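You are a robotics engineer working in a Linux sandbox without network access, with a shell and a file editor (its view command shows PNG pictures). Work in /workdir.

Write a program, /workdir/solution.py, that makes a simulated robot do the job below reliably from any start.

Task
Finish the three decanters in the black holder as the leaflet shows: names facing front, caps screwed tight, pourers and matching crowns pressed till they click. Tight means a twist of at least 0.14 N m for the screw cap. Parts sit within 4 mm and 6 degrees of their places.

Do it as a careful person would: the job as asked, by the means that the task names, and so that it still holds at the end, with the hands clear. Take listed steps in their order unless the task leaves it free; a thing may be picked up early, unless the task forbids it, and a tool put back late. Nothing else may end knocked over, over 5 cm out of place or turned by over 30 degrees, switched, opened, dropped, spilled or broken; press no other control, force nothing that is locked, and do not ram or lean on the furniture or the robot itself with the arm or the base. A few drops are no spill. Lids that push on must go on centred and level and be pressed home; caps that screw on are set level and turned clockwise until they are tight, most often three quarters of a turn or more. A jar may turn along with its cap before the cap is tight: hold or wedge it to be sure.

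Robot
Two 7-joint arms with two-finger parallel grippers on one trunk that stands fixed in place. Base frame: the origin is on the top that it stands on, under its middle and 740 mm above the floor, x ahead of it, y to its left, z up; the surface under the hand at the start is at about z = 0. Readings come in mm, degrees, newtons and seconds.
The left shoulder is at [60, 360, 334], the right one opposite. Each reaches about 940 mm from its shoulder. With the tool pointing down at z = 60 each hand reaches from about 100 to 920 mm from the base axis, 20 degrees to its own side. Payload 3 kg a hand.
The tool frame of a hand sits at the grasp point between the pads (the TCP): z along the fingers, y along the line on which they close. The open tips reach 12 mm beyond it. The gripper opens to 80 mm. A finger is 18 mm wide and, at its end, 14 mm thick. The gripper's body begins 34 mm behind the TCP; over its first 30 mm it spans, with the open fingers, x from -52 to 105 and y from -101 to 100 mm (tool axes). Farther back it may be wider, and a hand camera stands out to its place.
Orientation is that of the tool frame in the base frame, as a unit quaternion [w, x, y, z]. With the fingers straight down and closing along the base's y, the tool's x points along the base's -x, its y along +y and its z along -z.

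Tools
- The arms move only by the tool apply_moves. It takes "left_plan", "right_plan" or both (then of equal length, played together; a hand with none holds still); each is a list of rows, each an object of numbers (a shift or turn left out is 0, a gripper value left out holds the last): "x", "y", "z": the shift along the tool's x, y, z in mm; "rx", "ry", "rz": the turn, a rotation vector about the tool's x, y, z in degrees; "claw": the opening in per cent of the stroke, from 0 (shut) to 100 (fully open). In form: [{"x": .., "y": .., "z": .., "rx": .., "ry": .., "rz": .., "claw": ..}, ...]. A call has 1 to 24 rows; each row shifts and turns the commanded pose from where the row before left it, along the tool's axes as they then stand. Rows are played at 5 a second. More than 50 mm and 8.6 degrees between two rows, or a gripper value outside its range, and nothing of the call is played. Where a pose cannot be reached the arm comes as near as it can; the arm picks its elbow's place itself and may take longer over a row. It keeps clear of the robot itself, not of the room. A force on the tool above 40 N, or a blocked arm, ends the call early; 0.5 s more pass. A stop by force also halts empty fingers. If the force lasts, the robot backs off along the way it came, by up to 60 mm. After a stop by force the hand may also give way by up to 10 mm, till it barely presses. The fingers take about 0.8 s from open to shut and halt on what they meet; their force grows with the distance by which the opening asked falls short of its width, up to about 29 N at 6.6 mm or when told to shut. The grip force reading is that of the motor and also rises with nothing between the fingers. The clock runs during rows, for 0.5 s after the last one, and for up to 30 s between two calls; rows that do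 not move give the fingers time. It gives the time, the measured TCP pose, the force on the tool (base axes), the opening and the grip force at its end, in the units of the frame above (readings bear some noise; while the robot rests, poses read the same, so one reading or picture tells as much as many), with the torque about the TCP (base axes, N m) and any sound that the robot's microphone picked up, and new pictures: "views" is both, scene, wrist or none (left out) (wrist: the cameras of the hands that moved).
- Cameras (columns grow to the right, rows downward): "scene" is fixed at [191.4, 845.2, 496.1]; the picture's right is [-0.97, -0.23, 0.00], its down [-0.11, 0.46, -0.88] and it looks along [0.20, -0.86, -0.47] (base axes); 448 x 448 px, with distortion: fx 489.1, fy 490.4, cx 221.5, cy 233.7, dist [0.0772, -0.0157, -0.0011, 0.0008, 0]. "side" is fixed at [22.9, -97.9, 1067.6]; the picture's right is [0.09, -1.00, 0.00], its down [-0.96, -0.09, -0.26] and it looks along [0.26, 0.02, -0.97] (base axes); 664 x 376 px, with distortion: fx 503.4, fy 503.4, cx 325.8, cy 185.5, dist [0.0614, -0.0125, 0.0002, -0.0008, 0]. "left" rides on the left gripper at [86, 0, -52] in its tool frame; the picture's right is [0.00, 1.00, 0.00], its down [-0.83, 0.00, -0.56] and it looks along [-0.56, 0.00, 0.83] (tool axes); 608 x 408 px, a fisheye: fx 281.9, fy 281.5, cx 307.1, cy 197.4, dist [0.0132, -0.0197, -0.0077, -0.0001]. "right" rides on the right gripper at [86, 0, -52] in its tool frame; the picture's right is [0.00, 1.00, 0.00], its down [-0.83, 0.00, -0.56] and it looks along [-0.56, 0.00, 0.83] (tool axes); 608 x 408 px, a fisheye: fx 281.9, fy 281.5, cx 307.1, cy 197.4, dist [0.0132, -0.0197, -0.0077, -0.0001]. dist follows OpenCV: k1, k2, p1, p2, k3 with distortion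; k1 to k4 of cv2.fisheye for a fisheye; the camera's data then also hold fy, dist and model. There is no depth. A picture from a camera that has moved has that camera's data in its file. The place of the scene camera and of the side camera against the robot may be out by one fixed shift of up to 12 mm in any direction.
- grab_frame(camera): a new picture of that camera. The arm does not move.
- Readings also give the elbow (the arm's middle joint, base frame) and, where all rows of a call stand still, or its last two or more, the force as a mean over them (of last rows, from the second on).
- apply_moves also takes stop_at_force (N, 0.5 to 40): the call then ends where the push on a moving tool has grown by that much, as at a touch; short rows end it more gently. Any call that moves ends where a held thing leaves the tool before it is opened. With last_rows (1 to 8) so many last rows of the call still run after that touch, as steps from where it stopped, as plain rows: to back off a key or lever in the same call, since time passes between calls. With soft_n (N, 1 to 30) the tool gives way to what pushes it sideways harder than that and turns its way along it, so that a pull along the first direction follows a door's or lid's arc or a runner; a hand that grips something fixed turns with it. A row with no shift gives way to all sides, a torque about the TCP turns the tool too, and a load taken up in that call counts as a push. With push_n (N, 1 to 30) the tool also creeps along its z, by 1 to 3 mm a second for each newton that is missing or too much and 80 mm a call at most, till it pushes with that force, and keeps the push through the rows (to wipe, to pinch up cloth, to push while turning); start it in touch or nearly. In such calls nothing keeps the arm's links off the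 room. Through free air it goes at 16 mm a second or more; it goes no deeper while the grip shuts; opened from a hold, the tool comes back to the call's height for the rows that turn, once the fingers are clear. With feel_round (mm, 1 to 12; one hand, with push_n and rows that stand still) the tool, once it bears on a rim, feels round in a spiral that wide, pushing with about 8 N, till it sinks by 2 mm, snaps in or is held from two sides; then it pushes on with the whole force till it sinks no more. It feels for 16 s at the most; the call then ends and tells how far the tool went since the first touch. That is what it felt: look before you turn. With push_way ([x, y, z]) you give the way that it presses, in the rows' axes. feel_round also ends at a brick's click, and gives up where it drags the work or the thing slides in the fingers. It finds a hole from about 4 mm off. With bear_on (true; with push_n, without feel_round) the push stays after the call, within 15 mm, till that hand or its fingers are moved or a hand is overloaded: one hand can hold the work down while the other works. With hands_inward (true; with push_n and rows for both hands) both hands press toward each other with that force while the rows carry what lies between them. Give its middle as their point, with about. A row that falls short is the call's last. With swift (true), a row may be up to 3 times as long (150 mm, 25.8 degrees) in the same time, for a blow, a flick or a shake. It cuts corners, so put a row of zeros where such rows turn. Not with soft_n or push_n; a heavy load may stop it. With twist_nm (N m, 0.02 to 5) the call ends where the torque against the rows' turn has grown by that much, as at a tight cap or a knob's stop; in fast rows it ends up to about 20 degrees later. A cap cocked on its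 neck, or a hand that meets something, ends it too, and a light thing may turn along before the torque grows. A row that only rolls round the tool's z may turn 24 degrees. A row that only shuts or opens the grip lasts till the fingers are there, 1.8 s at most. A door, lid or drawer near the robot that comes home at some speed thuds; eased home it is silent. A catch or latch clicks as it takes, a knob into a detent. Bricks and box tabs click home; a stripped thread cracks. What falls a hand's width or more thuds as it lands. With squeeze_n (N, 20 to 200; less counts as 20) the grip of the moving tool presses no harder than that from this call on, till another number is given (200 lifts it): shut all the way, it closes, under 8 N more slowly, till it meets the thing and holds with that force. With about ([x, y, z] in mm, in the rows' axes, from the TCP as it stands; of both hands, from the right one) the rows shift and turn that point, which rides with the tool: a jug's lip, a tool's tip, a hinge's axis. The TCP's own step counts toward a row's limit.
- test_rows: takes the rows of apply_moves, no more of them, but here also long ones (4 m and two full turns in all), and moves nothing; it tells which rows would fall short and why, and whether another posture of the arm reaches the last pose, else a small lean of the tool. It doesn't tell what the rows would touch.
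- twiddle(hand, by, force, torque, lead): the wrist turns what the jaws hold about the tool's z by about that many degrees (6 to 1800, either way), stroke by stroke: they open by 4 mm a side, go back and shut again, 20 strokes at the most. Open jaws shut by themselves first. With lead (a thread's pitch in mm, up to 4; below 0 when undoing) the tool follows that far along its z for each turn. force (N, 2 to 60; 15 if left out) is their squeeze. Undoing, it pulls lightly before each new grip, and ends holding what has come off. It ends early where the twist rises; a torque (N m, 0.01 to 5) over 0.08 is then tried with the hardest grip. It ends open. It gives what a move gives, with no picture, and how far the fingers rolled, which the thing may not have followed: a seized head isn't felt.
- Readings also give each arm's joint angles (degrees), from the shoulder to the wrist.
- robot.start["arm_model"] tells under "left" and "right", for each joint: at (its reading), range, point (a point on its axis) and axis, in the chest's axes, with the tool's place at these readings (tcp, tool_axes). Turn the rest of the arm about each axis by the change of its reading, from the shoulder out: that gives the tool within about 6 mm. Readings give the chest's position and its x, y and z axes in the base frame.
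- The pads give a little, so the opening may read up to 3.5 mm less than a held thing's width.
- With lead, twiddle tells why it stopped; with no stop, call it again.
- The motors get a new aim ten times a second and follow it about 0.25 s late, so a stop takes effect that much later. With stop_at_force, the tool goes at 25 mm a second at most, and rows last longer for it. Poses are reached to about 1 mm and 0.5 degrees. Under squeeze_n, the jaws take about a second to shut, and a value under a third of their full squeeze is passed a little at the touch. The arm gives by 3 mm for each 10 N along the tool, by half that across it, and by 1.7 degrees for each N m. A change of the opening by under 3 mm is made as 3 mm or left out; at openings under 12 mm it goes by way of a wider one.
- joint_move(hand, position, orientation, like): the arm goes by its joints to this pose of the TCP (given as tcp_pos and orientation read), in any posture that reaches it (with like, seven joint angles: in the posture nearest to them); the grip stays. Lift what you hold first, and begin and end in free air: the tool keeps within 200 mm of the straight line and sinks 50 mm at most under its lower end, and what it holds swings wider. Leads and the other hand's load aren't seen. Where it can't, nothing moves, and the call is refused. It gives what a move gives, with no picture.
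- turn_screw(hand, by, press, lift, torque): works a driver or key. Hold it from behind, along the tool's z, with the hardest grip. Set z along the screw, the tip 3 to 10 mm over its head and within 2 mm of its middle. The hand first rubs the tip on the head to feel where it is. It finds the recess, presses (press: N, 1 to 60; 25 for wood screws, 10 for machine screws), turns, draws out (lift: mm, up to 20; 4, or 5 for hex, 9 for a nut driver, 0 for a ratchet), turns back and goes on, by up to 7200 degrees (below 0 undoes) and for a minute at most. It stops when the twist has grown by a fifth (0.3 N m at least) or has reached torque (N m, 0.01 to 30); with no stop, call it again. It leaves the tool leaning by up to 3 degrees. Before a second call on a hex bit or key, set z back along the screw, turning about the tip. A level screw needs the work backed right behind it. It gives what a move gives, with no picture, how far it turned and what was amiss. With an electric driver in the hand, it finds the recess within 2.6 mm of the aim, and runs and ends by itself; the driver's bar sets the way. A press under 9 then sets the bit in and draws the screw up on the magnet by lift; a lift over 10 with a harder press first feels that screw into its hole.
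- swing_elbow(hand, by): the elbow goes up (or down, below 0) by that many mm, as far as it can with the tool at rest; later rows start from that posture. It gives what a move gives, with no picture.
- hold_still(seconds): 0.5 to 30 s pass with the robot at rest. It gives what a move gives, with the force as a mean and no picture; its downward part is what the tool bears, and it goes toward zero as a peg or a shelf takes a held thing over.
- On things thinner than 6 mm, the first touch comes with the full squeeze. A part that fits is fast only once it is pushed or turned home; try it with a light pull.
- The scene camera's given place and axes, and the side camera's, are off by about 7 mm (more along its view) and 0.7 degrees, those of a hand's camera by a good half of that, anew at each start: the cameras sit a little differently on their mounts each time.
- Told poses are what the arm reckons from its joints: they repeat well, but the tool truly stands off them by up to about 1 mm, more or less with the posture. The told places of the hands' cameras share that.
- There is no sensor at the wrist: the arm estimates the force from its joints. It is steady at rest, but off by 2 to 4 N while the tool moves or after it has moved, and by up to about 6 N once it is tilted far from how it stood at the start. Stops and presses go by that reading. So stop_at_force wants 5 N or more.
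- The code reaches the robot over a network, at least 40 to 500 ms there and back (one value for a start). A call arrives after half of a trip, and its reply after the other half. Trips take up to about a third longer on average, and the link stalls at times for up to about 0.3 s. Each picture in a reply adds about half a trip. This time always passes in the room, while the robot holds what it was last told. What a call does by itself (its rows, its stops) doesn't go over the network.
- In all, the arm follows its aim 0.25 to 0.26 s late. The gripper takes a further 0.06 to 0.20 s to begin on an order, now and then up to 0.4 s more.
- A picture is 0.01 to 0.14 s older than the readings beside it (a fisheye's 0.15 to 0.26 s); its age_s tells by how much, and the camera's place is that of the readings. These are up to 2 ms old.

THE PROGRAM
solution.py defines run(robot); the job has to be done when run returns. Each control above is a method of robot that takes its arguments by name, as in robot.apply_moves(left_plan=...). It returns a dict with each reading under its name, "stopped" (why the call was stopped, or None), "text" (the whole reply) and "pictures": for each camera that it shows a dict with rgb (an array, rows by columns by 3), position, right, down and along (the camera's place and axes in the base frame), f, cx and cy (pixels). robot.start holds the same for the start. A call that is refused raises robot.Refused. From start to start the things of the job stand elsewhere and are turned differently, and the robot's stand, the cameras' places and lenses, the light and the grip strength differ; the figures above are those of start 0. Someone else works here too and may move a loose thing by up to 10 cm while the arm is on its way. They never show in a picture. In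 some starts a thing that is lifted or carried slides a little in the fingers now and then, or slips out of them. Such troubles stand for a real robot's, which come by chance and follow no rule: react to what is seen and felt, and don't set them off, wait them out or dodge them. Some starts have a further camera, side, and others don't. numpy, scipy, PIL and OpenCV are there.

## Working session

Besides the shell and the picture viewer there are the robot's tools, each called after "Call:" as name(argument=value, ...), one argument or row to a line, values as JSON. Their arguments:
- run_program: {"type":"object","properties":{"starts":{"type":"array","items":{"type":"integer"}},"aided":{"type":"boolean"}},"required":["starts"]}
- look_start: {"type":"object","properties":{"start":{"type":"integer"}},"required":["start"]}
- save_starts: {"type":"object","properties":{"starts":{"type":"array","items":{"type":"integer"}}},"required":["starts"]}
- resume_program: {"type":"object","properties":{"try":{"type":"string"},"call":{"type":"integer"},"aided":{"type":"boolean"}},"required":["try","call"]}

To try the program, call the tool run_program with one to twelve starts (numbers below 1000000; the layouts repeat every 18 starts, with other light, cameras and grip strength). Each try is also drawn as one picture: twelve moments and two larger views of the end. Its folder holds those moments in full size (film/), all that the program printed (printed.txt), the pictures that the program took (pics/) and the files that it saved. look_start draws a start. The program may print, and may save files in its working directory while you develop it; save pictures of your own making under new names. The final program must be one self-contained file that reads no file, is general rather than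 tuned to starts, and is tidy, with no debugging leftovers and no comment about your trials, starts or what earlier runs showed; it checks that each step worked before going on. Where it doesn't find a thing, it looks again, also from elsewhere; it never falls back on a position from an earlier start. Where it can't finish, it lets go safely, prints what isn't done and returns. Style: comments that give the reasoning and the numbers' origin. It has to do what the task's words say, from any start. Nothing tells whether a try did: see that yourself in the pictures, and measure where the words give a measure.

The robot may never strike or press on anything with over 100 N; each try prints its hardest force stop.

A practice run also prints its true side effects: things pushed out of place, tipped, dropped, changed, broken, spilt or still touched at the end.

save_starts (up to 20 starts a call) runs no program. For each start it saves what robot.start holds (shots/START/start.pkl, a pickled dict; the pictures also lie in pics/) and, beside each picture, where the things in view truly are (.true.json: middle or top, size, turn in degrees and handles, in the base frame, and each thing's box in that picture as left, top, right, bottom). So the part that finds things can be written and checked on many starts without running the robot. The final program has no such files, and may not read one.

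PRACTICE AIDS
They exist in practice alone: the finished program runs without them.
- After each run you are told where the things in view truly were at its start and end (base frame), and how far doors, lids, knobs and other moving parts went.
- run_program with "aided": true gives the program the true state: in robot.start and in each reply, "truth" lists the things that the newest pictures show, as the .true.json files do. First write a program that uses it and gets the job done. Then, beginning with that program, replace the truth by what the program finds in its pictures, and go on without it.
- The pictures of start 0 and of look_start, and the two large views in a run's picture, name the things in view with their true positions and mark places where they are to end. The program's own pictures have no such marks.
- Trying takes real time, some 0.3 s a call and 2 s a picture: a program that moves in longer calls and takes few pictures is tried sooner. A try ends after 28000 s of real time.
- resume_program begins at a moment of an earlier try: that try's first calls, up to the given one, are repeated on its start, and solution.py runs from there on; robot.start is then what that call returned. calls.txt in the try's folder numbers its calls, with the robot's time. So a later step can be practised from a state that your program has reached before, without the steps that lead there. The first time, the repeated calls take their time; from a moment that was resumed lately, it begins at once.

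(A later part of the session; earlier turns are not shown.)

Call:
run_program(
  starts=[54,55,56,57,59,60,61,62,64,65,66,63],
  aided=true,
)

```text
start 54: the program ran to its end; ended at 943 s after 517 calls; force stops 0; side effects: none; picture: runs/028_start54/film.png
truly, at the start (base frame, mm): red decanter middle [372.0, 328.0, 68.0], turned -131.0 degrees; neck collar middle [374.0, 415.0, 6.0], turned 127.0 degrees; blue decanter middle [176.0, 243.0, 68.0], turned -12.0 degrees; neck collar middle [391.0, 21.0, 6.0], turned 74.0 degrees; green decanter middle [405.0, 116.0, 68.0], turned -102.0 degrees; neck collar middle [360.0, -102.0, 6.0], turned -38.0 degrees; pourer middle [245.0, -315.0, 15.0], turned -90.0 degrees; screw cap middle [369.0, -262.0, 18.0], turned -91.0 degrees; red crown middle [522.0, -319.0, 24.0], turned 18.0 degrees; pourer middle [245.0, -370.0, 15.0], turned -90.0 degrees; screw cap middle [353.0, -362.0, 18.0], turned -117.0 degrees; blue crown middle [430.0, -475.0, 24.0], turned -102.0 degrees; pourer middle [245.0, -425.0, 15.0], turned -90.0 degrees; screw cap middle [364.0, -455.0, 18.0], turned 25.0 degrees; green crown middle [470.0, -256.0, 24.0], turned -91.0 degrees; decanter leaflet middle [550.0, 49.0, 133.0], turned -89.0 degrees
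truly, at the end (base frame, mm): red decanter middle [295.0, 70.0, 76.0], turned -88.0 degrees; neck collar middle [295.0, -151.0, 120.0], turned 9.0 degrees; blue decanter middle [295.0, -40.0, 76.0], turned 92.0 degrees; neck collar middle [294.0, -40.0, 120.0], turned -44.0 degrees; green decanter middle [295.0, -150.0, 76.0], turned -89.0 degrees; neck collar middle [296.0, 70.0, 120.0], turned -124.0 degrees; pourer middle [295.0, -150.0, 145.0], turned -178.0 degrees; screw cap middle [295.0, -150.0, 145.0], turned 30.0 degrees; red crown middle [295.0, 70.0, 150.0], turned 138.0 degrees; pourer middle [295.0, -40.0, 145.0], turned 121.0 degrees; screw cap middle [295.0, -40.0, 145.0], turned 35.0 degrees; blue crown middle [295.0, -40.0, 150.0], turned 18.0 degrees; pourer middle [295.0, 70.0, 145.0], turned 124.0 degrees; screw cap middle [295.0, 70.0, 145.0], turned 150.0 degrees; green crown middle [295.0, -150.0, 150.0], turned -121.0 degrees
done

start 55: the program ran to its end; ended at 1085 s after 492 calls; force stops 0; side effects: none; picture: runs/028_start55/film.png
truly, at the start (base frame, mm): red decanter middle [314.0, 480.0, 68.0], turned -46.0 degrees; neck collar middle [368.0, 153.0, 6.0], turned -86.0 degrees; blue decanter middle [215.0, 341.0, 68.0], turned -175.0 degrees; neck collar middle [429.0, 35.0, 6.0], turned -141.0 degrees; green decanter middle [378.0, 324.0, 68.0], turned -103.0 degrees; neck collar middle [444.0, -46.0, 6.0], turned 48.0 degrees; pourer middle [245.0, -215.0, 15.0], turned -90.0 degrees; screw cap middle [321.0, -206.0, 18.0], turned 23.0 degrees; red crown middle [415.0, -243.0, 24.0], turned -78.0 degrees; pourer middle [245.0, -270.0, 15.0], turned -90.0 degrees; screw cap middle [321.0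, -280.0, 18.0], turned -68.0 degrees; blue crown middle [451.0, -349.0, 24.0], turned -93.0 degrees; pourer middle [245.0, -325.0, 15.0], turned -90.0 degrees; screw cap middle [332.0, -407.0, 18.0], turned -116.0 degrees; green crown middle [410.0, -156.0, 24.0], turned -105.0 degrees; decanter leaflet middle [610.0, 46.0, 133.0], turned -88.0 degrees
truly, at the end (base frame, mm): red decanter middle [295.0, 170.0, 76.0], turned 91.0 degrees; neck collar middle [294.0, -50.0, 120.0], turned -117.0 degrees; blue decanter middle [295.0, 60.0, 76.0], turned -89.0 degrees; neck collar middle [295.0, 59.0, 120.0], turned -168.0 degrees; green decanter middle [295.0, -50.0, 76.0], turned 92.0 degrees; neck collar middle [295.0, 170.0, 120.0], turned 139.0 degrees; pourer middle [295.0, -50.0, 145.0], turned -118.0 degrees; screw cap middle [295.0, -50.0, 145.0], turned -126.0 degrees; red crown middle [295.0, 170.0, 150.0], turned 11.0 degrees; pourer middle [295.0, 60.0, 145.0], turned 152.0 degrees; screw cap middle [295.0, 60.0, 145.0], turned -66.0 degrees; blue crown middle [295.0, 60.0, 150.0], turned -4.0 degrees; pourer middle [295.0, 170.0, 145.0], turned -149.0 degrees; screw cap middle [295.0, 170.0, 145.0], turned 35.0 degrees; green crown middle [295.0, -50.0, 150.0], turned 15.0 degrees
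done

start 56: the program ran to its end; ended at 1011 s after 497 calls; force stops 0; side effects: none; picture: runs/028_start56/film.png
truly, at the start (base frame, mm): red decanter middle [308.0, 299.0, 68.0], turned -79.0 degrees; neck collar middle [468.0, 2.0, 6.0], turned -93.0 degrees; blue decanter middle [226.0, 191.0, 68.0], turned -46.0 degrees; neck collar middle [388.0, -38.0, 6.0], turned 61.0 degrees; green decanter middle [451.0, 232.0, 68.0], turned -112.0 degrees; neck collar middle [394.0, 135.0, 6.0], turned 27.0 degrees; pourer middle [245.0, -315.0, 15.0], turned -90.0 degrees; screw cap middle [344.0, -297.0, 18.0], turned -75.0 degrees; red crown middle [403.0, -344.0, 24.0], turned -96.0 degrees; pourer middle [245.0, -370.0, 15.0], turned -90.0 degrees; screw cap middle [408.0, -241.0, 18.0], turned -90.0 degrees; blue crown middle [486.0, -385.0, 24.0], turned -132.0 degrees; pourer middle [245.0, -425.0, 15.0], turned -90.0 degrees; screw cap middle [383.0, -425.0, 18.0], turned -130.0 degrees; green crown middle [474.0, -195.0, 24.0], turned -68.0 degrees; decanter leaflet middle [617.0, -75.0, 133.0], turned -90.0 degrees
truly, at the end (base frame, mm): red decanter middle [295.0, 70.0, 76.0], turned -89.0 degrees; neck collar middle [295.0, -40.0, 120.0], turned 177.0 degrees; blue decanter middle [295.0, -40.0, 76.0], turned -88.0 degrees; neck collar middle [295.0, 69.0, 120.0], turned 3.0 degrees; green decanter middle [295.0, -150.0, 76.0], turned 91.0 degrees; neck collar middle [295.0, -150.0, 120.0], turned 119.0 degrees; pourer middle [295.0, -150.0, 145.0], turned -58.0 degrees; screw cap middle [295.0, -40.0, 145.0], turned -134.0 degrees; red crown middle [295.0, 70.0, 150.0], turned 54.0 degrees; pourer middle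 [295.0, -40.0, 145.0], turned 120.0 degrees; screw cap middle [295.0, -150.0, 145.0], turned -88.0 degrees; blue crown middle [295.0, -40.0, 150.0], turned -12.0 degrees; pourer middle [295.0, 70.0, 145.0], turned 122.0 degrees; screw cap middle [295.0, 70.0, 145.0], turned 22.0 degrees; green crown middle [295.0, -150.0, 150.0], turned 172.0 degrees
done

start 57: the program did not end by itself; ended at 356 s after 204 calls; force stops 0; side effects: collar is still touched; picture: runs/028_start57/film.png
truly, at the start (base frame, mm): red decanter middle [275.0, 476.0, 68.0], turned 93.0 degrees; neck collar middle [403.0, 340.0, 6.0], turned -177.0 degrees; blue decanter middle [175.0, 235.0, 68.0], turned -15.0 degrees; neck collar middle [437.0, 51.0, 6.0], turned -180.0 degrees; green decanter middle [483.0, 259.0, 68.0], turned -116.0 degrees; neck collar middle [448.0, -38.0, 6.0], turned 169.0 degrees; pourer middle [245.0, -215.0, 15.0], turned -90.0 degrees; screw cap middle [320.0, -215.0, 18.0], turned 71.0 degrees; red crown middle [398.0, -266.0, 24.0], turned -93.0 degrees; pourer middle [245.0, -270.0, 15.0], turned -90.0 degrees; screw cap middle [341.0, -279.0, 18.0], turned -84.0 degrees; blue crown middle [498.0, -328.0, 24.0], turned 115.0 degrees; pourer middle [245.0, -325.0, 15.0], turned -90.0 degrees; screw cap middle [418.0, -333.0, 18.0], turned -127.0 degrees; green crown middle [430.0, -132.0, 24.0], turned -92.0 degrees; decanter leaflet middle [608.0, -14.0, 133.0], turned -89.0 degrees
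truly, at the end (base frame, mm): red decanter middle [295.0, 171.0, 76.0], turned -90.0 degrees; neck collar middle [294.0, 62.0, 174.0], turned 50.0 degrees; blue decanter middle [295.0, 60.0, 76.0], turned -90.0 degrees; neck collar middle [437.0, 51.0, 6.0], turned -180.0 degrees; green decanter middle [295.0, -50.0, 76.0], turned -90.0 degrees; neck collar middle [448.0, -38.0, 6.0], turned 169.0 degrees; pourer middle [245.0, -215.0, 15.0], turned -90.0 degrees; screw cap middle [320.0, -215.0, 18.0], turned 71.0 degrees; red crown middle [398.0, -266.0, 24.0], turned -93.0 degrees; pourer middle [245.0, -270.0, 15.0], turned -90.0 degrees; screw cap middle [341.0, -279.0, 18.0], turned -84.0 degrees; blue crown middle [498.0, -328.0, 24.0], turned 115.0 degrees; pourer middle [245.0, -325.0, 15.0], turned -90.0 degrees; screw cap middle [418.0, -333.0, 18.0], turned -127.0 degrees; green crown middle [430.0, -132.0, 24.0], turned -92.0 degrees; decanter leaflet middle [608.0, -14.0, 133.0], turned -89.0 degrees
the fingers closed on 0.0 mm, which is not the collar

start 59: the program ran to its end; ended at 1135 s after 537 calls; force stops 0; side effects: none; picture: runs/028_start59/film.png
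truly, at the start (base frame, mm): red decanter middle [433.0, 359.0, 68.0], turned -107.0 degrees; neck collar middle [193.0, -19.0, 6.0], turned 87.0 degrees; blue decanter middle [185.0, 179.0, 68.0], turned -17.0 degrees; neck collar middle [200.0, -248.0, 6.0], turned -22.0 degrees; green decanter middle [381.0, 234.0, 68.0], turned 55.0 degrees; neck collar middle [209.0, -154.0, 6.0], turned -42.0 degrees; pourer middle [245.0, -315.0, 15.0], turned -90.0 degrees; screw cap middle [342.0, -311.0, 18.0], turned 167.0 degrees; red crown middle [505.0, -245.0, 24.0], turned -57.0 degrees; pourer middle [245.0, -370.0, 15.0], turned -90.0 degrees; screw cap middle [403.0, -393.0, 18.0], turned -115.0 degrees; blue crown middle [505.0, -340.0, 24.0], turned -57.0 degrees; pourer middle [245.0, -425.0, 15.0], turned -90.0 degrees; screw cap middle [467.0, -453.0, 18.0], turned 63.0 degrees; green crown middle [369.0, -245.0, 24.0], turned -66.0 degrees; decanter leaflet middle [555.0, 94.0, 133.0], turned -87.0 degrees
truly, at the end (base frame, mm): red decanter middle [295.0, 69.0, 76.0], turned 90.0 degrees; neck collar middle [296.0, -150.0, 120.0], turned -32.0 degrees; blue decanter middle [295.0, -40.0, 76.0], turned -89.0 degrees; neck collar middle [295.0, 69.0, 120.0], turned -53.0 degrees; green decanter middle [295.0, -150.0, 76.0], turned -88.0 degrees; neck collar middle [294.0, -41.0, 120.0], turned -161.0 degrees; pourer middle [295.0, -150.0, 145.0], turned -178.0 degrees; screw cap middle [295.0, -150.0, 145.0], turned -161.0 degrees; red crown middle [295.0, 69.0, 150.0], turned -147.0 degrees; pourer middle [295.0, -40.0, 145.0], turned 121.0 degrees; screw cap middle [295.0, -40.0, 145.0], turned 3.0 degrees; blue crown middle [295.0, -40.0,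 150.0], turned 93.0 degrees; pourer middle [295.0, 69.0, 145.0], turned 120.0 degrees; screw cap middle [295.0, 69.0, 145.0], turned 154.0 degrees; green crown middle [295.0, -150.0, 150.0], turned -96.0 degrees
something has been moved near the cap
done

start 60: the program ran to its end; ended at 1092 s after 489 calls; force stops 0; side effects: none; picture: runs/028_start60/film.png
truly, at the start (base frame, mm): red decanter middle [371.0, 422.0, 68.0], turned -81.0 degrees; neck collar middle [160.0, -51.0, 6.0], turned -78.0 degrees; blue decanter middle [191.0, 234.0, 68.0], turned -1.0 degrees; neck collar middle [209.0, -169.0, 6.0], turned -163.0 degrees; green decanter middle [314.0, 253.0, 68.0], turned -108.0 degrees; neck collar middle [397.0, -5.0, 6.0], turned -135.0 degrees; pourer middle [245.0, -265.0, 15.0], turned -90.0 degrees; screw cap middle [368.0, -227.0, 18.0], turned -105.0 degrees; red crown middle [494.0, -278.0, 24.0], turned 41.0 degrees; pourer middle [245.0, -320.0, 15.0], turned -90.0 degrees; screw cap middle [333.0, -344.0, 18.0], turned -88.0 degrees; blue crown middle [483.0, -393.0, 24.0], turned -101.0 degrees; pourer middle [245.0, -375.0, 15.0], turned -90.0 degrees; screw cap middle [363.0, -290.0, 18.0], turned -112.0 degrees; green crown middle [448.0, -196.0, 24.0], turned 43.0 degrees; decanter leaflet middle [617.0, 80.0, 133.0], turned -86.0 degrees
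truly, at the end (base frame, mm): red decanter middle [295.0, 120.0, 76.0], turned 89.0 degrees; neck collar middle [294.0, 10.0, 120.0], turned 163.0 degrees; blue decanter middle [295.0, 10.0, 76.0], turned -88.0 degrees; neck collar middle [295.0, 120.0, 120.0], turned -75.0 degrees; green decanter middle [295.0, -100.0, 76.0], turned -89.0 degrees; neck collar middle [295.0, -99.0, 120.0], turned -43.0 degrees; pourer middle [295.0, -100.0, 145.0], turned -58.0 degrees; screw cap middle [295.0, -100.0, 145.0], turned -103.0 degrees; red crown middle [295.0, 120.0, 150.0], turned 161.0 degrees; pourer middle [295.0, 10.0, 145.0], turned -178.0 degrees; screw cap middle [295.0, 120.0, 145.0], turned 64.0 degrees; blue crown middle [295.0, 10.0, 150.0], turned 49.0 degrees; pourer middle [295.0, 120.0, 145.0], turned 149.0 degrees; screw cap middle [295.0, 10.0, 145.0], turned -110.0 degrees; green crown middle [295.0, -100.0, 150.0], turned 133.0 degrees
done

start 61: the program ran to its end; ended at 955 s after 493 calls; force stops 0; side effects: none; picture: runs/028_start61/film.png
truly, at the start (base frame, mm): red decanter middle [302.0, 339.0, 68.0], turned -68.0 degrees; neck collar middle [137.0, 32.0, 6.0], turned -179.0 degrees; blue decanter middle [165.0, 219.0, 68.0], turned -161.0 degrees; neck collar middle [406.0, -261.0, 6.0], turned -41.0 degrees; green decanter middle [392.0, 224.0, 68.0], turned -120.0 degrees; neck collar middle [428.0, 36.0, 6.0], turned -38.0 degrees; pourer middle [245.0, -315.0, 15.0], turned -90.0 degrees; screw cap middle [376.0, -336.0, 18.0], turned -93.0 degrees; red crown middle [495.0, -254.0, 24.0], turned -54.0 degrees; pourer middle [245.0, -370.0, 15.0], turned -90.0 degrees; screw cap middle [318.0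, -308.0, 18.0], turned 21.0 degrees; blue crown middle [446.0, -435.0, 24.0], turned -109.0 degrees; pourer middle [245.0, -425.0, 15.0], turned -90.0 degrees; screw cap middle [434.0, -372.0, 18.0], turned -5.0 degrees; green crown middle [400.0, -160.0, 24.0], turned -91.0 degrees; decanter leaflet middle [594.0, 26.0, 133.0], turned -87.0 degrees
truly, at the end (base frame, mm): red decanter middle [295.0, 70.0, 76.0], turned -90.0 degrees; neck collar middle [295.0, -39.0, 120.0], turned 90.0 degrees; blue decanter middle [295.0, -40.0, 76.0], turned -90.0 degrees; neck collar middle [294.0, 70.0, 120.0], turned 21.0 degrees; green decanter middle [295.0, -150.0, 76.0], turned 91.0 degrees; neck collar middle [295.0, -150.0, 120.0], turned 173.0 degrees; pourer middle [295.0, -150.0, 145.0], turned -29.0 degrees; screw cap middle [295.0, -40.0, 145.0], turned 58.0 degrees; red crown middle [295.0, 70.0, 150.0], turned -146.0 degrees; pourer middle [295.0, -40.0, 145.0], turned 121.0 degrees; screw cap middle [295.0, -150.0, 145.0], turned -38.0 degrees; blue crown middle [295.0, -40.0, 150.0], turned 10.0 degrees; pourer middle [295.0, 70.0, 145.0], turned 121.0 degrees; screw cap middle [295.0, 70.0, 145.0], turned 55.0 degrees; green crown middle [295.0, -150.0, 150.0], turned -1.0 degrees
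done

start 62: the program ran to its end; ended at 953 s after 498 calls; force stops 0; side effects: none; picture: runs/028_start62/film.png
truly, at the start (base frame, mm): red decanter middle [367.0, 371.0, 68.0], turned -81.0 degrees; neck collar middle [178.0, -94.0, 6.0], turned 156.0 degrees; blue decanter middle [166.0, 237.0, 68.0], turned -19.0 degrees; neck collar middle [513.0, -316.0, 6.0], turned -177.0 degrees; green decanter middle [401.0, 191.0, 68.0], turned -138.0 degrees; neck collar middle [168.0, 94.0, 6.0], turned -123.0 degrees; pourer middle [245.0, -315.0, 15.0], turned -90.0 degrees; screw cap middle [356.0, -282.0, 18.0], turned -117.0 degrees; red crown middle [420.0, -341.0, 24.0], turned 75.0 degrees; pourer middle [245.0, -370.0, 15.0], turned -90.0 degrees; screw cap middle [308.0, -377.0, 18.0], turned -98.0 degrees; blue crown middle [489.0, -429.0, 24.0], turned -121.0 degrees; pourer middle [245.0, -425.0, 15.0], turned -90.0 degrees; screw cap middle [352.0, -443.0, 18.0], turned 168.0 degrees; green crown middle [396.0, -168.0, 24.0], turned -125.0 degrees; decanter leaflet middle [628.0, -26.0, 133.0], turned -89.0 degrees
truly, at the end (base frame, mm): red decanter middle [295.0, 70.0, 76.0], turned -89.0 degrees; neck collar middle [295.0, -40.0, 120.0], turned 38.0 degrees; blue decanter middle [295.0, -40.0, 76.0], turned 92.0 degrees; neck collar middle [296.0, 69.0, 120.0], turned -116.0 degrees; green decanter middle [295.0, -150.0, 76.0], turned 91.0 degrees; neck collar middle [296.0, -150.0, 120.0], turned -32.0 degrees; pourer middle [295.0, -150.0, 145.0], turned -178.0 degrees; screw cap middle [295.0, -150.0, 145.0], turned 34.0 degrees; red crown middle [295.0, 70.0, 150.0], turned -165.0 degrees; pourer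 middle [295.0, -40.0, 145.0], turned 122.0 degrees; screw cap middle [295.0, -40.0, 145.0], turned -96.0 degrees; blue crown middle [295.0, -40.0, 150.0], turned 0.0 degrees; pourer middle [295.0, 70.0, 145.0], turned 151.0 degrees; screw cap middle [295.0, 70.0, 145.0], turned -101.0 degrees; green crown middle [295.0, -150.0, 150.0], turned -5.0 degrees
done

start 64: the program ran to its end; ended at 969 s after 501 calls; force stops 0; side effects: none; picture: runs/028_start64/film.png
truly, at the start (base frame, mm): red decanter middle [530.0, 292.0, 68.0], turned 1.0 degrees; neck collar middle [175.0, -243.0, 6.0], turned 62.0 degrees; blue decanter middle [135.0, 228.0, 68.0], turned -47.0 degrees; neck collar middle [400.0, 124.0, 6.0], turned -89.0 degrees; green decanter middle [342.0, 274.0, 68.0], turned -69.0 degrees; neck collar middle [178.0, -6.0, 6.0], turned -85.0 degrees; pourer middle [245.0, -315.0, 15.0], turned -90.0 degrees; screw cap middle [316.0, -279.0, 18.0], turned -91.0 degrees; red crown middle [499.0, -358.0, 24.0], turned -95.0 degrees; pourer middle [245.0, -370.0, 15.0], turned -90.0 degrees; screw cap middle [338.0, -363.0, 18.0], turned -154.0 degrees; blue crown middle [421.0, -340.0, 24.0], turned -88.0 degrees; pourer middle [245.0, -425.0, 15.0], turned -90.0 degrees; screw cap middle [426.0, -449.0, 18.0], turned -95.0 degrees; green crown middle [429.0, -201.0, 24.0], turned -116.0 degrees; decanter leaflet middle [576.0, -29.0, 133.0], turned -88.0 degrees
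truly, at the end (base frame, mm): red decanter middle [295.0, 70.0, 76.0], turned -89.0 degrees; neck collar middle [295.0, 68.0, 120.0], turned 33.0 degrees; blue decanter middle [295.0, -40.0, 76.0], turned 91.0 degrees; neck collar middle [295.0, -151.0, 120.0], turned -177.0 degrees; green decanter middle [295.0, -150.0, 76.0], turned 91.0 degrees; neck collar middle [296.0, -40.0, 120.0], turned -24.0 degrees; pourer middle [295.0, -150.0, 145.0], turned -29.0 degrees; screw cap middle [295.0, -150.0, 145.0], turned 30.0 degrees; red crown middle [295.0, 70.0, 150.0], turned -65.0 degrees; pourer middle [295.0, -40.0, 145.0], turned 121.0 degrees; screw cap middle [295.0, -40.0, 145.0], turned -63.0 degrees; blue crown middle [295.0, -40.0, 150.0], turned 32.0 degrees; pourer middle [295.0, 70.0, 145.0], turned 121.0 degrees; screw cap middle [295.0, 70.0, 145.0], turned 85.0 degrees; green crown middle [295.0, -150.0, 150.0], turned 124.0 degrees
done

start 65: the program did not end by itself; ended at 741 s after 379 calls; force stops 0; side effects: none; picture: runs/028_start65/film.png
truly, at the start (base frame, mm): red decanter middle [481.0, 305.0, 68.0], turned -57.0 degrees; neck collar middle [424.0, 64.0, 6.0], turned -130.0 degrees; blue decanter middle [195.0, 176.0, 68.0], turned -59.0 degrees; neck collar middle [180.0, 43.0, 6.0], turned 23.0 degrees; green decanter middle [323.0, 204.0, 68.0], turned -105.0 degrees; neck collar middle [446.0, -189.0, 6.0], turned 15.0 degrees; pourer middle [245.0, -315.0, 15.0], turned -90.0 degrees; screw cap middle [334.0, -315.0, 18.0], turned -121.0 degrees; red crown middle [498.0, -343.0, 24.0], turned -89.0 degrees; pourer middle [245.0, -370.0, 15.0], turned -90.0 degrees; screw cap middle [339.0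, -394.0, 18.0], turned -114.0 degrees; blue crown middle [438.0, -381.0, 24.0], turned -97.0 degrees; pourer middle [245.0, -425.0, 15.0], turned -90.0 degrees; screw cap middle [298.0, -509.0, 18.0], turned -171.0 degrees; green crown middle [432.0, -303.0, 24.0], turned -82.0 degrees; decanter leaflet middle [597.0, 41.0, 133.0], turned -90.0 degrees
truly, at the end (base frame, mm): red decanter middle [296.0, 71.0, 76.0], turned -90.0 degrees; neck collar middle [295.0, -151.0, 120.0], turned 82.0 degrees; blue decanter middle [295.0, -40.0, 76.0], turned -89.0 degrees; neck collar middle [294.0, -39.0, 120.0], turned 145.0 degrees; green decanter middle [295.0, -150.0, 76.0], turned -88.0 degrees; neck collar middle [296.0, 71.0, 120.0], turned 107.0 degrees; pourer middle [295.0, -150.0, 145.0], turned -28.0 degrees; screw cap middle [295.0, -150.0, 145.0], turned 151.0 degrees; red crown middle [498.0, -343.0, 24.0], turned -89.0 degrees; pourer middle [295.0, -40.0, 145.0], turned 150.0 degrees; screw cap middle [295.0, -40.0, 145.0], turned 6.0 degrees; blue crown middle [438.0, -381.0, 24.0], turned -97.0 degrees; pourer middle [296.0, 71.0, 145.0], turned 121.0 degrees; screw cap middle [298.0, -509.0, 18.0], turned -171.0 degrees; green crown middle [432.0, -303.0, 24.0], turned -82.0 degrees

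start 66: the program ran to its end; ended at 1236 s after 578 calls; force stops 0; side effects: none; picture: runs/028_start66/film.png
truly, at the start (base frame, mm): red decanter middle [371.0, 303.0, 68.0], turned 44.0 degrees; neck collar middle [491.0, 4.0, 6.0], turned -167.0 degrees; blue decanter middle [155.0, 180.0, 68.0], turned 174.0 degrees; neck collar middle [180.0, -144.0, 6.0], turned 42.0 degrees; green decanter middle [422.0, 217.0, 68.0], turned -109.0 degrees; neck collar middle [366.0, 22.0, 6.0], turned -5.0 degrees; pourer middle [245.0, -315.0, 15.0], turned -90.0 degrees; screw cap middle [391.0, -329.0, 18.0], turned -81.0 degrees; red crown middle [542.0, -337.0, 24.0], turned -128.0 degrees; pourer middle [245.0, -370.0, 15.0], turned -90.0 degrees; screw cap middle [333.0, -335.0, 18.0], turned -80.0 degrees; blue crown middle [432.0, -428.0, 24.0], turned -104.0 degrees; pourer middle [245.0, -425.0, 15.0], turned -90.0 degrees; screw cap middle [315.0, -451.0, 18.0], turned -126.0 degrees; green crown middle [388.0, -228.0, 24.0], turned -67.0 degrees; decanter leaflet middle [630.0, -20.0, 133.0], turned -90.0 degrees
truly, at the end (base frame, mm): red decanter middle [295.0, 70.0, 76.0], turned 91.0 degrees; neck collar middle [295.0, 69.0, 120.0], turned -52.0 degrees; blue decanter middle [295.0, -40.0, 76.0], turned -90.0 degrees; neck collar middle [295.0, -39.0, 120.0], turned -77.0 degrees; green decanter middle [295.0, -150.0, 76.0], turned 91.0 degrees; neck collar middle [295.0, -151.0, 120.0], turned 26.0 degrees; pourer middle [295.0, -150.0, 145.0], turned -29.0 degrees; screw cap middle [295.0, -150.0, 145.0], turned 38.0 degrees; red crown middle [295.0, 70.0, 150.0], turned -68.0 degrees; pourer middle [295.0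, -40.0, 145.0], turned 138.0 degrees; screw cap middle [295.0, -40.0, 145.0], turned 159.0 degrees; blue crown middle [295.0, -40.0, 150.0], turned 16.0 degrees; pourer middle [295.0, 70.0, 145.0], turned 122.0 degrees; screw cap middle [295.0, 70.0, 145.0], turned 26.0 degrees; green crown middle [295.0, -150.0, 150.0], turned 173.0 degrees
the blue decanter has slipped out of the fingers
the hand does not get down to the collar
done

start 63: the program ran to its end; ended at 1167 s after 571 calls; force stops 0; side effects: none; picture: runs/028_start63/film.png
truly, at the start (base frame, mm): red decanter middle [472.0, 418.0, 68.0], turned -88.0 degrees; neck collar middle [54.0, 151.0, 6.0], turned 153.0 degrees; blue decanter middle [226.0, 334.0, 68.0], turned 176.0 degrees; neck collar middle [199.0, -54.0, 6.0], turned 36.0 degrees; green decanter middle [307.0, 311.0, 68.0], turned -127.0 degrees; neck collar middle [437.0, 76.0, 6.0], turned 104.0 degrees; pourer middle [245.0, -215.0, 15.0], turned -90.0 degrees; screw cap middle [427.0, -156.0, 18.0], turned -56.0 degrees; red crown middle [480.0, -245.0, 24.0], turned -85.0 degrees; pourer middle [245.0, -270.0, 15.0], turned -90.0 degrees; screw cap middle [417.0, -299.0, 18.0], turned -120.0 degrees; blue crown middle [471.0, -382.0, 24.0], turned -54.0 degrees; pourer middle [245.0, -325.0, 15.0], turned -90.0 degrees; screw cap middle [350.0, -261.0, 18.0], turned -54.0 degrees; green crown middle [427.0, -38.0, 24.0], turned -81.0 degrees; decanter leaflet middle [628.0, 167.0, 133.0], turned -89.0 degrees
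truly, at the end (base frame, mm): red decanter middle [295.0, 170.0, 76.0], turned -89.0 degrees; neck collar middle [295.0, -49.0, 120.0], turned -115.0 degrees; blue decanter middle [295.0, 60.0, 76.0], turned -89.0 degrees; neck collar middle [295.0, 169.0, 120.0], turned 149.0 degrees; green decanter middle [295.0, -50.0, 76.0], turned -89.0 degrees; neck collar middle [295.0, 59.0, 120.0], turned 165.0 degrees; pourer middle [295.0, -50.0, 145.0], turned -149.0 degrees; screw cap middle [295.0, -50.0, 145.0], turned -114.0 degrees; red crown middle [295.0, 170.0, 150.0], turned -176.0 degrees; pourer middle [295.0, 60.0, 145.0], turned -149.0 degrees; screw cap middle [295.0, 170.0, 145.0], turned 2.0 degrees; blue crown middle [295.0, 60.0, 150.0], turned 65.0 degrees; pourer middle [295.0, 170.0, 145.0], turned -149.0 degrees; screw cap middle [295.0, 60.0, 145.0], turned 97.0 degrees; green crown middle [295.0, -50.0, 150.0], turned -142.0 degrees
done
```

```bash
cd /workdir; for s in 57 65; do ls runs/028_start$s | grep -v "^v" | tr '\n' ' '; tail -4 runs/028_start$s/log.txt | cut -c1-170; tail -2 runs/028_start$s/calls.txt; cat runs/028_start$s/printed.txt | tail -3; ls -l --time-style=full-iso runs/028_start$s/log.txt; done; free -m; df -h /workdir | tail -1; dmesg 2>/dev/null | tail -5; cat /sys/fs/cgroup/memory.max /sys/fs/cgroup/memory.events /sys/fs/cgroup/memory.peak 2>/dev/null; du -sh runs
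```

```text
calls.txt film film.png log.txt pics printed.txt solution.py    . #199 350 r joint   at [294.1, 60.9, 183.6] j [62, 3, -2, 138, 7, 41, -130] F [0.8, 1.5, 0.8] T [-0.22, 0.18, -0.16] w 39.9  
   . view 36 real 545 s
   . #202 354 r joint   at [294.6, 61.2, 183.2] j [62, 1, -2, 143, 5, 32, -39] F [-1.5, 0.0, -0.5] T [-0.01, -0.01, -0.01] w 39.9  
   . view 37 real 551 s
203 355.6 s hold_still
204 355.8 s grab_frame
the fingers closed on 0.0 mm, which is not the collar
-rw-r--r-- 1 agent agent 27139 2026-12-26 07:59:58.396411755 +0000 runs/028_start57/log.txt
calls.txt film film.png log.txt pics printed.txt solution.py    . #375 738 r joint   at [375.9, -426.4, 129.3] j [-10, -2, 0, 153, -5, 53, -6] F [0.7, 0.3, 1.9] T [0.13, 0.06, 0.08] w 61.5  {'LIKE': [-19.0, -2.0, 9.0, 153.0, -5.0, 
   . #376 739 r joint   at [298.7, -508.8, 95.7] j [-19, -2, -8, 162, -17, 43, -13] F [3.2, 0.5, 2.4] T [-0.09, 0.18, -0.01] w 61.5  {'LIKE': [-31.0, -2.0, 3.0, 162.0, -1
   . #377 740 r apply 1x{claw:65.0}  at [299.0, -508.8, 95.7] j [-19, -2, -8, 162, -17, 44, -13] F [3.2, 0.4, 1.7] T [-0.04, 0.19, -0.03] w 51.3  
   . view 59 real 1045 s
378 741.2 s hold_still
379 741.4 s grab_frame
-rw-r--r-- 1 agent agent 55249 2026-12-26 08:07:55.065644430 +0000 runs/028_start65/log.txt
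               total        used        free      shared  buff/cache   available
Mem:            3984         359        3570          13         280        3625
Swap:              0           0           0
/dev/vda        252G  7.0G   75G   9% /
5.5G	runs
```

```bash
cd /workdir && wc -l src/* && cat build.py && cat src/a_things.py
```

```text
  226 src/a_things.py
  251 src/b_arm.py
  408 src/c_vision.py
  312 src/d_room.py
  494 src/e_job.py
   41 src/z_debug.py
 1732 total
import glob,sys
final='final' in sys.argv
out=''
for f in sorted(glob.glob('/workdir/src/*.py')):
    if final and '/z' in f: continue
    out+=''.join(l for l in open(f) if not (final and l.rstrip().endswith('#DBG')))
compile(out,'solution.py','exec')
open('/workdir/solution.py','w').write(out.rstrip('\n')+'\n'); print(len(out.splitlines()),'lines')
"""Finish three decanters in their holder, as the leaflet shows.

The leaflet's order is kept: decanters, collars, pourers, screw caps, crowns.
Everything is found with the two hand cameras, which are first calibrated on the
holder. Each part is measured again just before it is gripped, and once more in
the fingers, together with its seat, just before it goes on. Heights, clicks, the
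twist and a last look tell whether a step has worked.

Lengths are in mm, angles in degrees, forces in N. A pose is a 4 x 4 matrix in the
base frame; a thing's pose sits in the middle of its foot, with z along its axis.
"""
import heapq
import itertools
from collections import Counter, namedtuple
from contextlib import suppress
from functools import lru_cache

import cv2
import numpy as np
from scipy import ndimage, optimize
from scipy.sparse.csgraph import dijkstra
from scipy.spatial.transform import Rotation

X, Y, Z = np.eye(3)
CROSS = np.cross(np.eye(3), np.eye(3)[:, None])   # CROSS @ a @ b is the cross product of a and b


class Setback(Exception):
    """A step has not worked; the text says why."""


class Refusal(Setback):
    """The robot has refused a call, and nothing has moved."""


class Slipped(Setback):
    def __init__(self, part):
        super().__init__(f'the {part} has slipped out of the fingers')
        self.part = part


# ------------------------------------------------------------------ geometry

def spin(axis, degrees):
    """Rotation matrix about a unit axis, or a stack of them for an array of angles."""
    k = CROSS @ axis
    t = np.radians(degrees)[..., None, None]
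    return np.eye(3) + np.sin(t) * k + (1 - np.cos(t)) * (k @ k)


def frame(at=(0, 0, 0), turn=np.eye(3)):
    pose = np.eye(4)
    pose[:3, :3], pose[:3, 3] = turn, at
    return pose


def nudge(six):
    """The pose for a shift and a rotation vector."""
    return frame(six[:3], Rotation.from_rotvec(six[3:], degrees=True).as_matrix())


def turn_vector(turn):
    return Rotation.from_matrix(turn).as_rotvec(degrees=True)


def inverse(pose):
    return frame(-pose[:3, 3] @ pose[:3, :3], pose[:3, :3].T)


def carried(pose, points):
    return points @ pose[:3, :3].T + pose[:3, 3]


def raised(pose, by):
    return frame(by * Z) @ pose


def apart(a, b):
    """Distance between two poses, seen from above."""
    return float(np.linalg.norm(a[:2, 3] - b[:2, 3]))


def tilt(pose):
    return float(np.degrees(np.arccos(np.clip(pose[2, 2], -1, 1))))


def heading(direction):
    return float(np.degrees(np.arctan2(direction[1], direction[0])))


def unit(v):
    return v / (np.linalg.norm(v, axis=-1, keepdims=True) + 1e-12)


def tool_turn(yaw, lean=0):
    """Fingers down, the camera looking towards yaw; a lean swings the fingers that way too."""
    return spin(Z, yaw) @ spin(Y, -lean) @ np.diag([-1.0, 1.0, -1.0])


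def lathe(*profile, sides=40):
    """Corner points of a round solid from (radius, height) pairs."""
    a = np.arange(sides) * 2 * np.pi / sides
    return np.vstack([np.c_[r * np.cos(a), r * np.sin(a), np.full(sides, z)] for r, z in profile])


def block(corner, *profile):
    """Corner points of a solid with rounded uprights from (half x, half y, height) triples."""
    a = np.radians([0, 22.5, 45, 67.5, 90])
    layers = [np.c_[hx + corner * (np.cos(a) - 1), hy + corner * (np.sin(a) - 1), np.full(5, z)]
              for hx, hy, z in profile]
    return np.vstack([layer * [sx, sy, 1] for layer in layers for sx in (1, -1) for sy in (1, -1)])


def box(xs, ys, zs):
    return np.array(list(itertools.product(xs, ys, zs)), float)


def skin(xs, ys, zs, step):
    """Points all over the faces of a box."""
    spans = np.array([xs, ys, zs], float)
    grid = box(*(np.linspace(a, b, int(np.ceil(abs(b - a) / step)) + 1) for a, b in spans))
    return grid[(grid[:, :, None] == spans).any((1, 2))]


# -------------------------------------------------------------------- things

# For clearances and lines of sight a convex piece is wrapped in planes with these normals.
FACETS = unit(np.vstack([lathe((1, 0), sides=16), lathe((1, 1), (1, -1), sides=8), Z, -Z]))

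POCKET_PITCH = 110   # between the holder's three pockets
RACK_PITCH = 55      # between the pourers in their rack
LEAFLET_LEAN = 36    # back from the upright

# Each thing as convex pieces, measured from its outline in pictures taken all round it.
SHAPES = {
    'decanter': [np.vstack([block(6.5, (24.3, 24.3, 0), (25.8, 25.8, 2), (25.8, 25.8, 101), (25.3, 25.3, 103.5),
                                  (24.4, 24.4, 105)), lathe((13, 110))]),
                 lathe((12.5, 106), (12.5, 136))],
    'collar': [lathe((20.5, 0), (20.9, 0.4), (20.9, 11.6), (20.5, 12))],
    'pourer': [lathe((12, 11), (12, 20.9)), lathe((7.6, 20.9), (6.2, 26.2)), lathe((7.7, 0), (9, 11))],
    'cap': [lathe((16.1, 0), (16.6, 0.5), (16.6, 33), (16, 34.5), (14.8, 35.2))],
    'crown': [lathe((20.4, 0), (20.8, 0.4), (20.8, 42), (19.6, 44.1), (17.5, 45), (10, 46.5), (1, 47))],
    'holder': [box((-41.9, 41.9), (-185.2, 185.2), (0, 5.7))]
              + [box((-38.4, 38.4), (y - 40.5, y + 40.5), (5.7, 28.1)) for y in (-POCKET_PITCH, 0, POCKET_PITCH)],
    'rack': [block(1, (22, 85.5, 0), (22, 85.5, 14))],
    'leaflet': [box((0, 150), (-210, 210), (0, 327))],   # with the stand behind it
}
# The rims of the openings, and the pourer's shoulder.
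MOUTHS = {'decanter': [], 'collar': [lathe((13, 0)), lathe((13, 12))], 'pourer': [lathe((4.5, 26.2))],
          'cap': [lathe((12.5, 0))], 'crown': [lathe((16.5, 0))]}
POURER_RINGS = MOUTHS['pourer'] + [lathe((12, 20.9))]

# For each kind of part, in the leaflet's order: the TCP's height over its foot, the width read
# when it is gripped there, and the opening that passes it; the height of its waist, by which it
# is taken when it has fallen, and the tilt from which it drops onto its foot (three quarters of
# that at which it tips). Then the height of its foot where it would meet the rim of its seat,
# where it comes to rest inside, and where it is home; these were felt with the hand.
Step = namedtuple('Step', 'grip width opening waist steady rim rest home')
STEPS = {
    'decanter': Step(124, 23.4, 56, 122, 17, 31, 8, 8),
    'collar': Step(14, 40.2, 62, 6, 55, 144, 114, 114),
    'pourer': Step(27, 22.4, 42, 16, 17, 144, 133.5, 132),
    'cap': Step(28, 32.2, 52, 20, 26, 159, 134.5, 128),
    'crown': Step(34, 40.6, 60, 26, 26, 163, 127, 126),
}


class Thing:
    """Something in the room: its kind, colour and shape, and where it is believed to be."""

    def __init__(self, kind, colour=None, pose=np.eye(4), pieces=None):
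        self.kind, self.colour, self.pose = kind, colour, pose
        self.named = 0.0   # for a decanter: how sure it is that the name is on its x faces
        self.tried = 0     # how often a hand has gone for it
        self.pieces = SHAPES[kind] if pieces is None else pieces
        self.planes = np.array([(piece @ FACETS.T).max(0) for piece in self.pieces])
        self.corners = np.vstack(self.pieces)
        self.heart = (self.corners.min(0) + self.corners.max(0)) / 2
        self.size = np.linalg.norm(self.corners - self.heart, axis=1).max()

    def __str__(self):
        return f'{self.colour} {self.kind}' if self.kind in ('decanter', 'crown') else self.kind

    @property
    def middle(self):
        return carried(self.pose, self.heart)

    @property
    def fallen(self):
        return tilt(self.pose) > 10

    def resting(self, spot, turn, height=0):
        """Its pose in some turn, with its middle over a spot and its lowest point at a height."""
        return frame([*(spot - turn[:2] @ self.heart), height - (self.corners @ turn[2]).min()], turn)

    def distance(self, point):
        """How far a point is from each piece, at the least."""
        return (FACETS @ ((point - self.pose[:3, 3]) @ self.pose[:3, :3]) - self.planes).max(1)

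    def crossed(self, eye, points, margin):
        """Where the lines from the eye (0) to the points (1) enter each piece; inf if they don't."""
        back = inverse(self.pose)
        eye = carried(back, eye)
        slope = (carried(back, points) - eye) @ FACETS.T + 1e-9
        hits = (self.planes + margin - eye @ FACETS.T)[:, None] / slope
        enter = np.where(slope < 0, hits, 0).max(2)
        leave = np.where(slope > 0, hits, np.inf).min(2)
        return np.where(enter < leave, enter, np.inf)


def fixture(xs, ys, zs, pose=np.eye(4)):
    return Thing('fixture', 'pale', pose, [box(xs, ys, zs)])


def clearance(points, radii, things, enough=40.0):
    """The smallest gap between some balls and some things, counted up to `enough`."""
    centre = points.mean(0)
    span = (np.linalg.norm(points - centre, axis=1) + radii).max()
    for thing in things:
        near = thing.planes[thing.distance(centre) < span + enough]
        if len(near):
            heights = FACETS @ thing.pose[:3, :3].T @ (points - thing.pose[:3, 3]).T
            enough = min(enough, *(((heights - planes[:, None]).max(0) - radii).min() for planes in near))
    return enough
```

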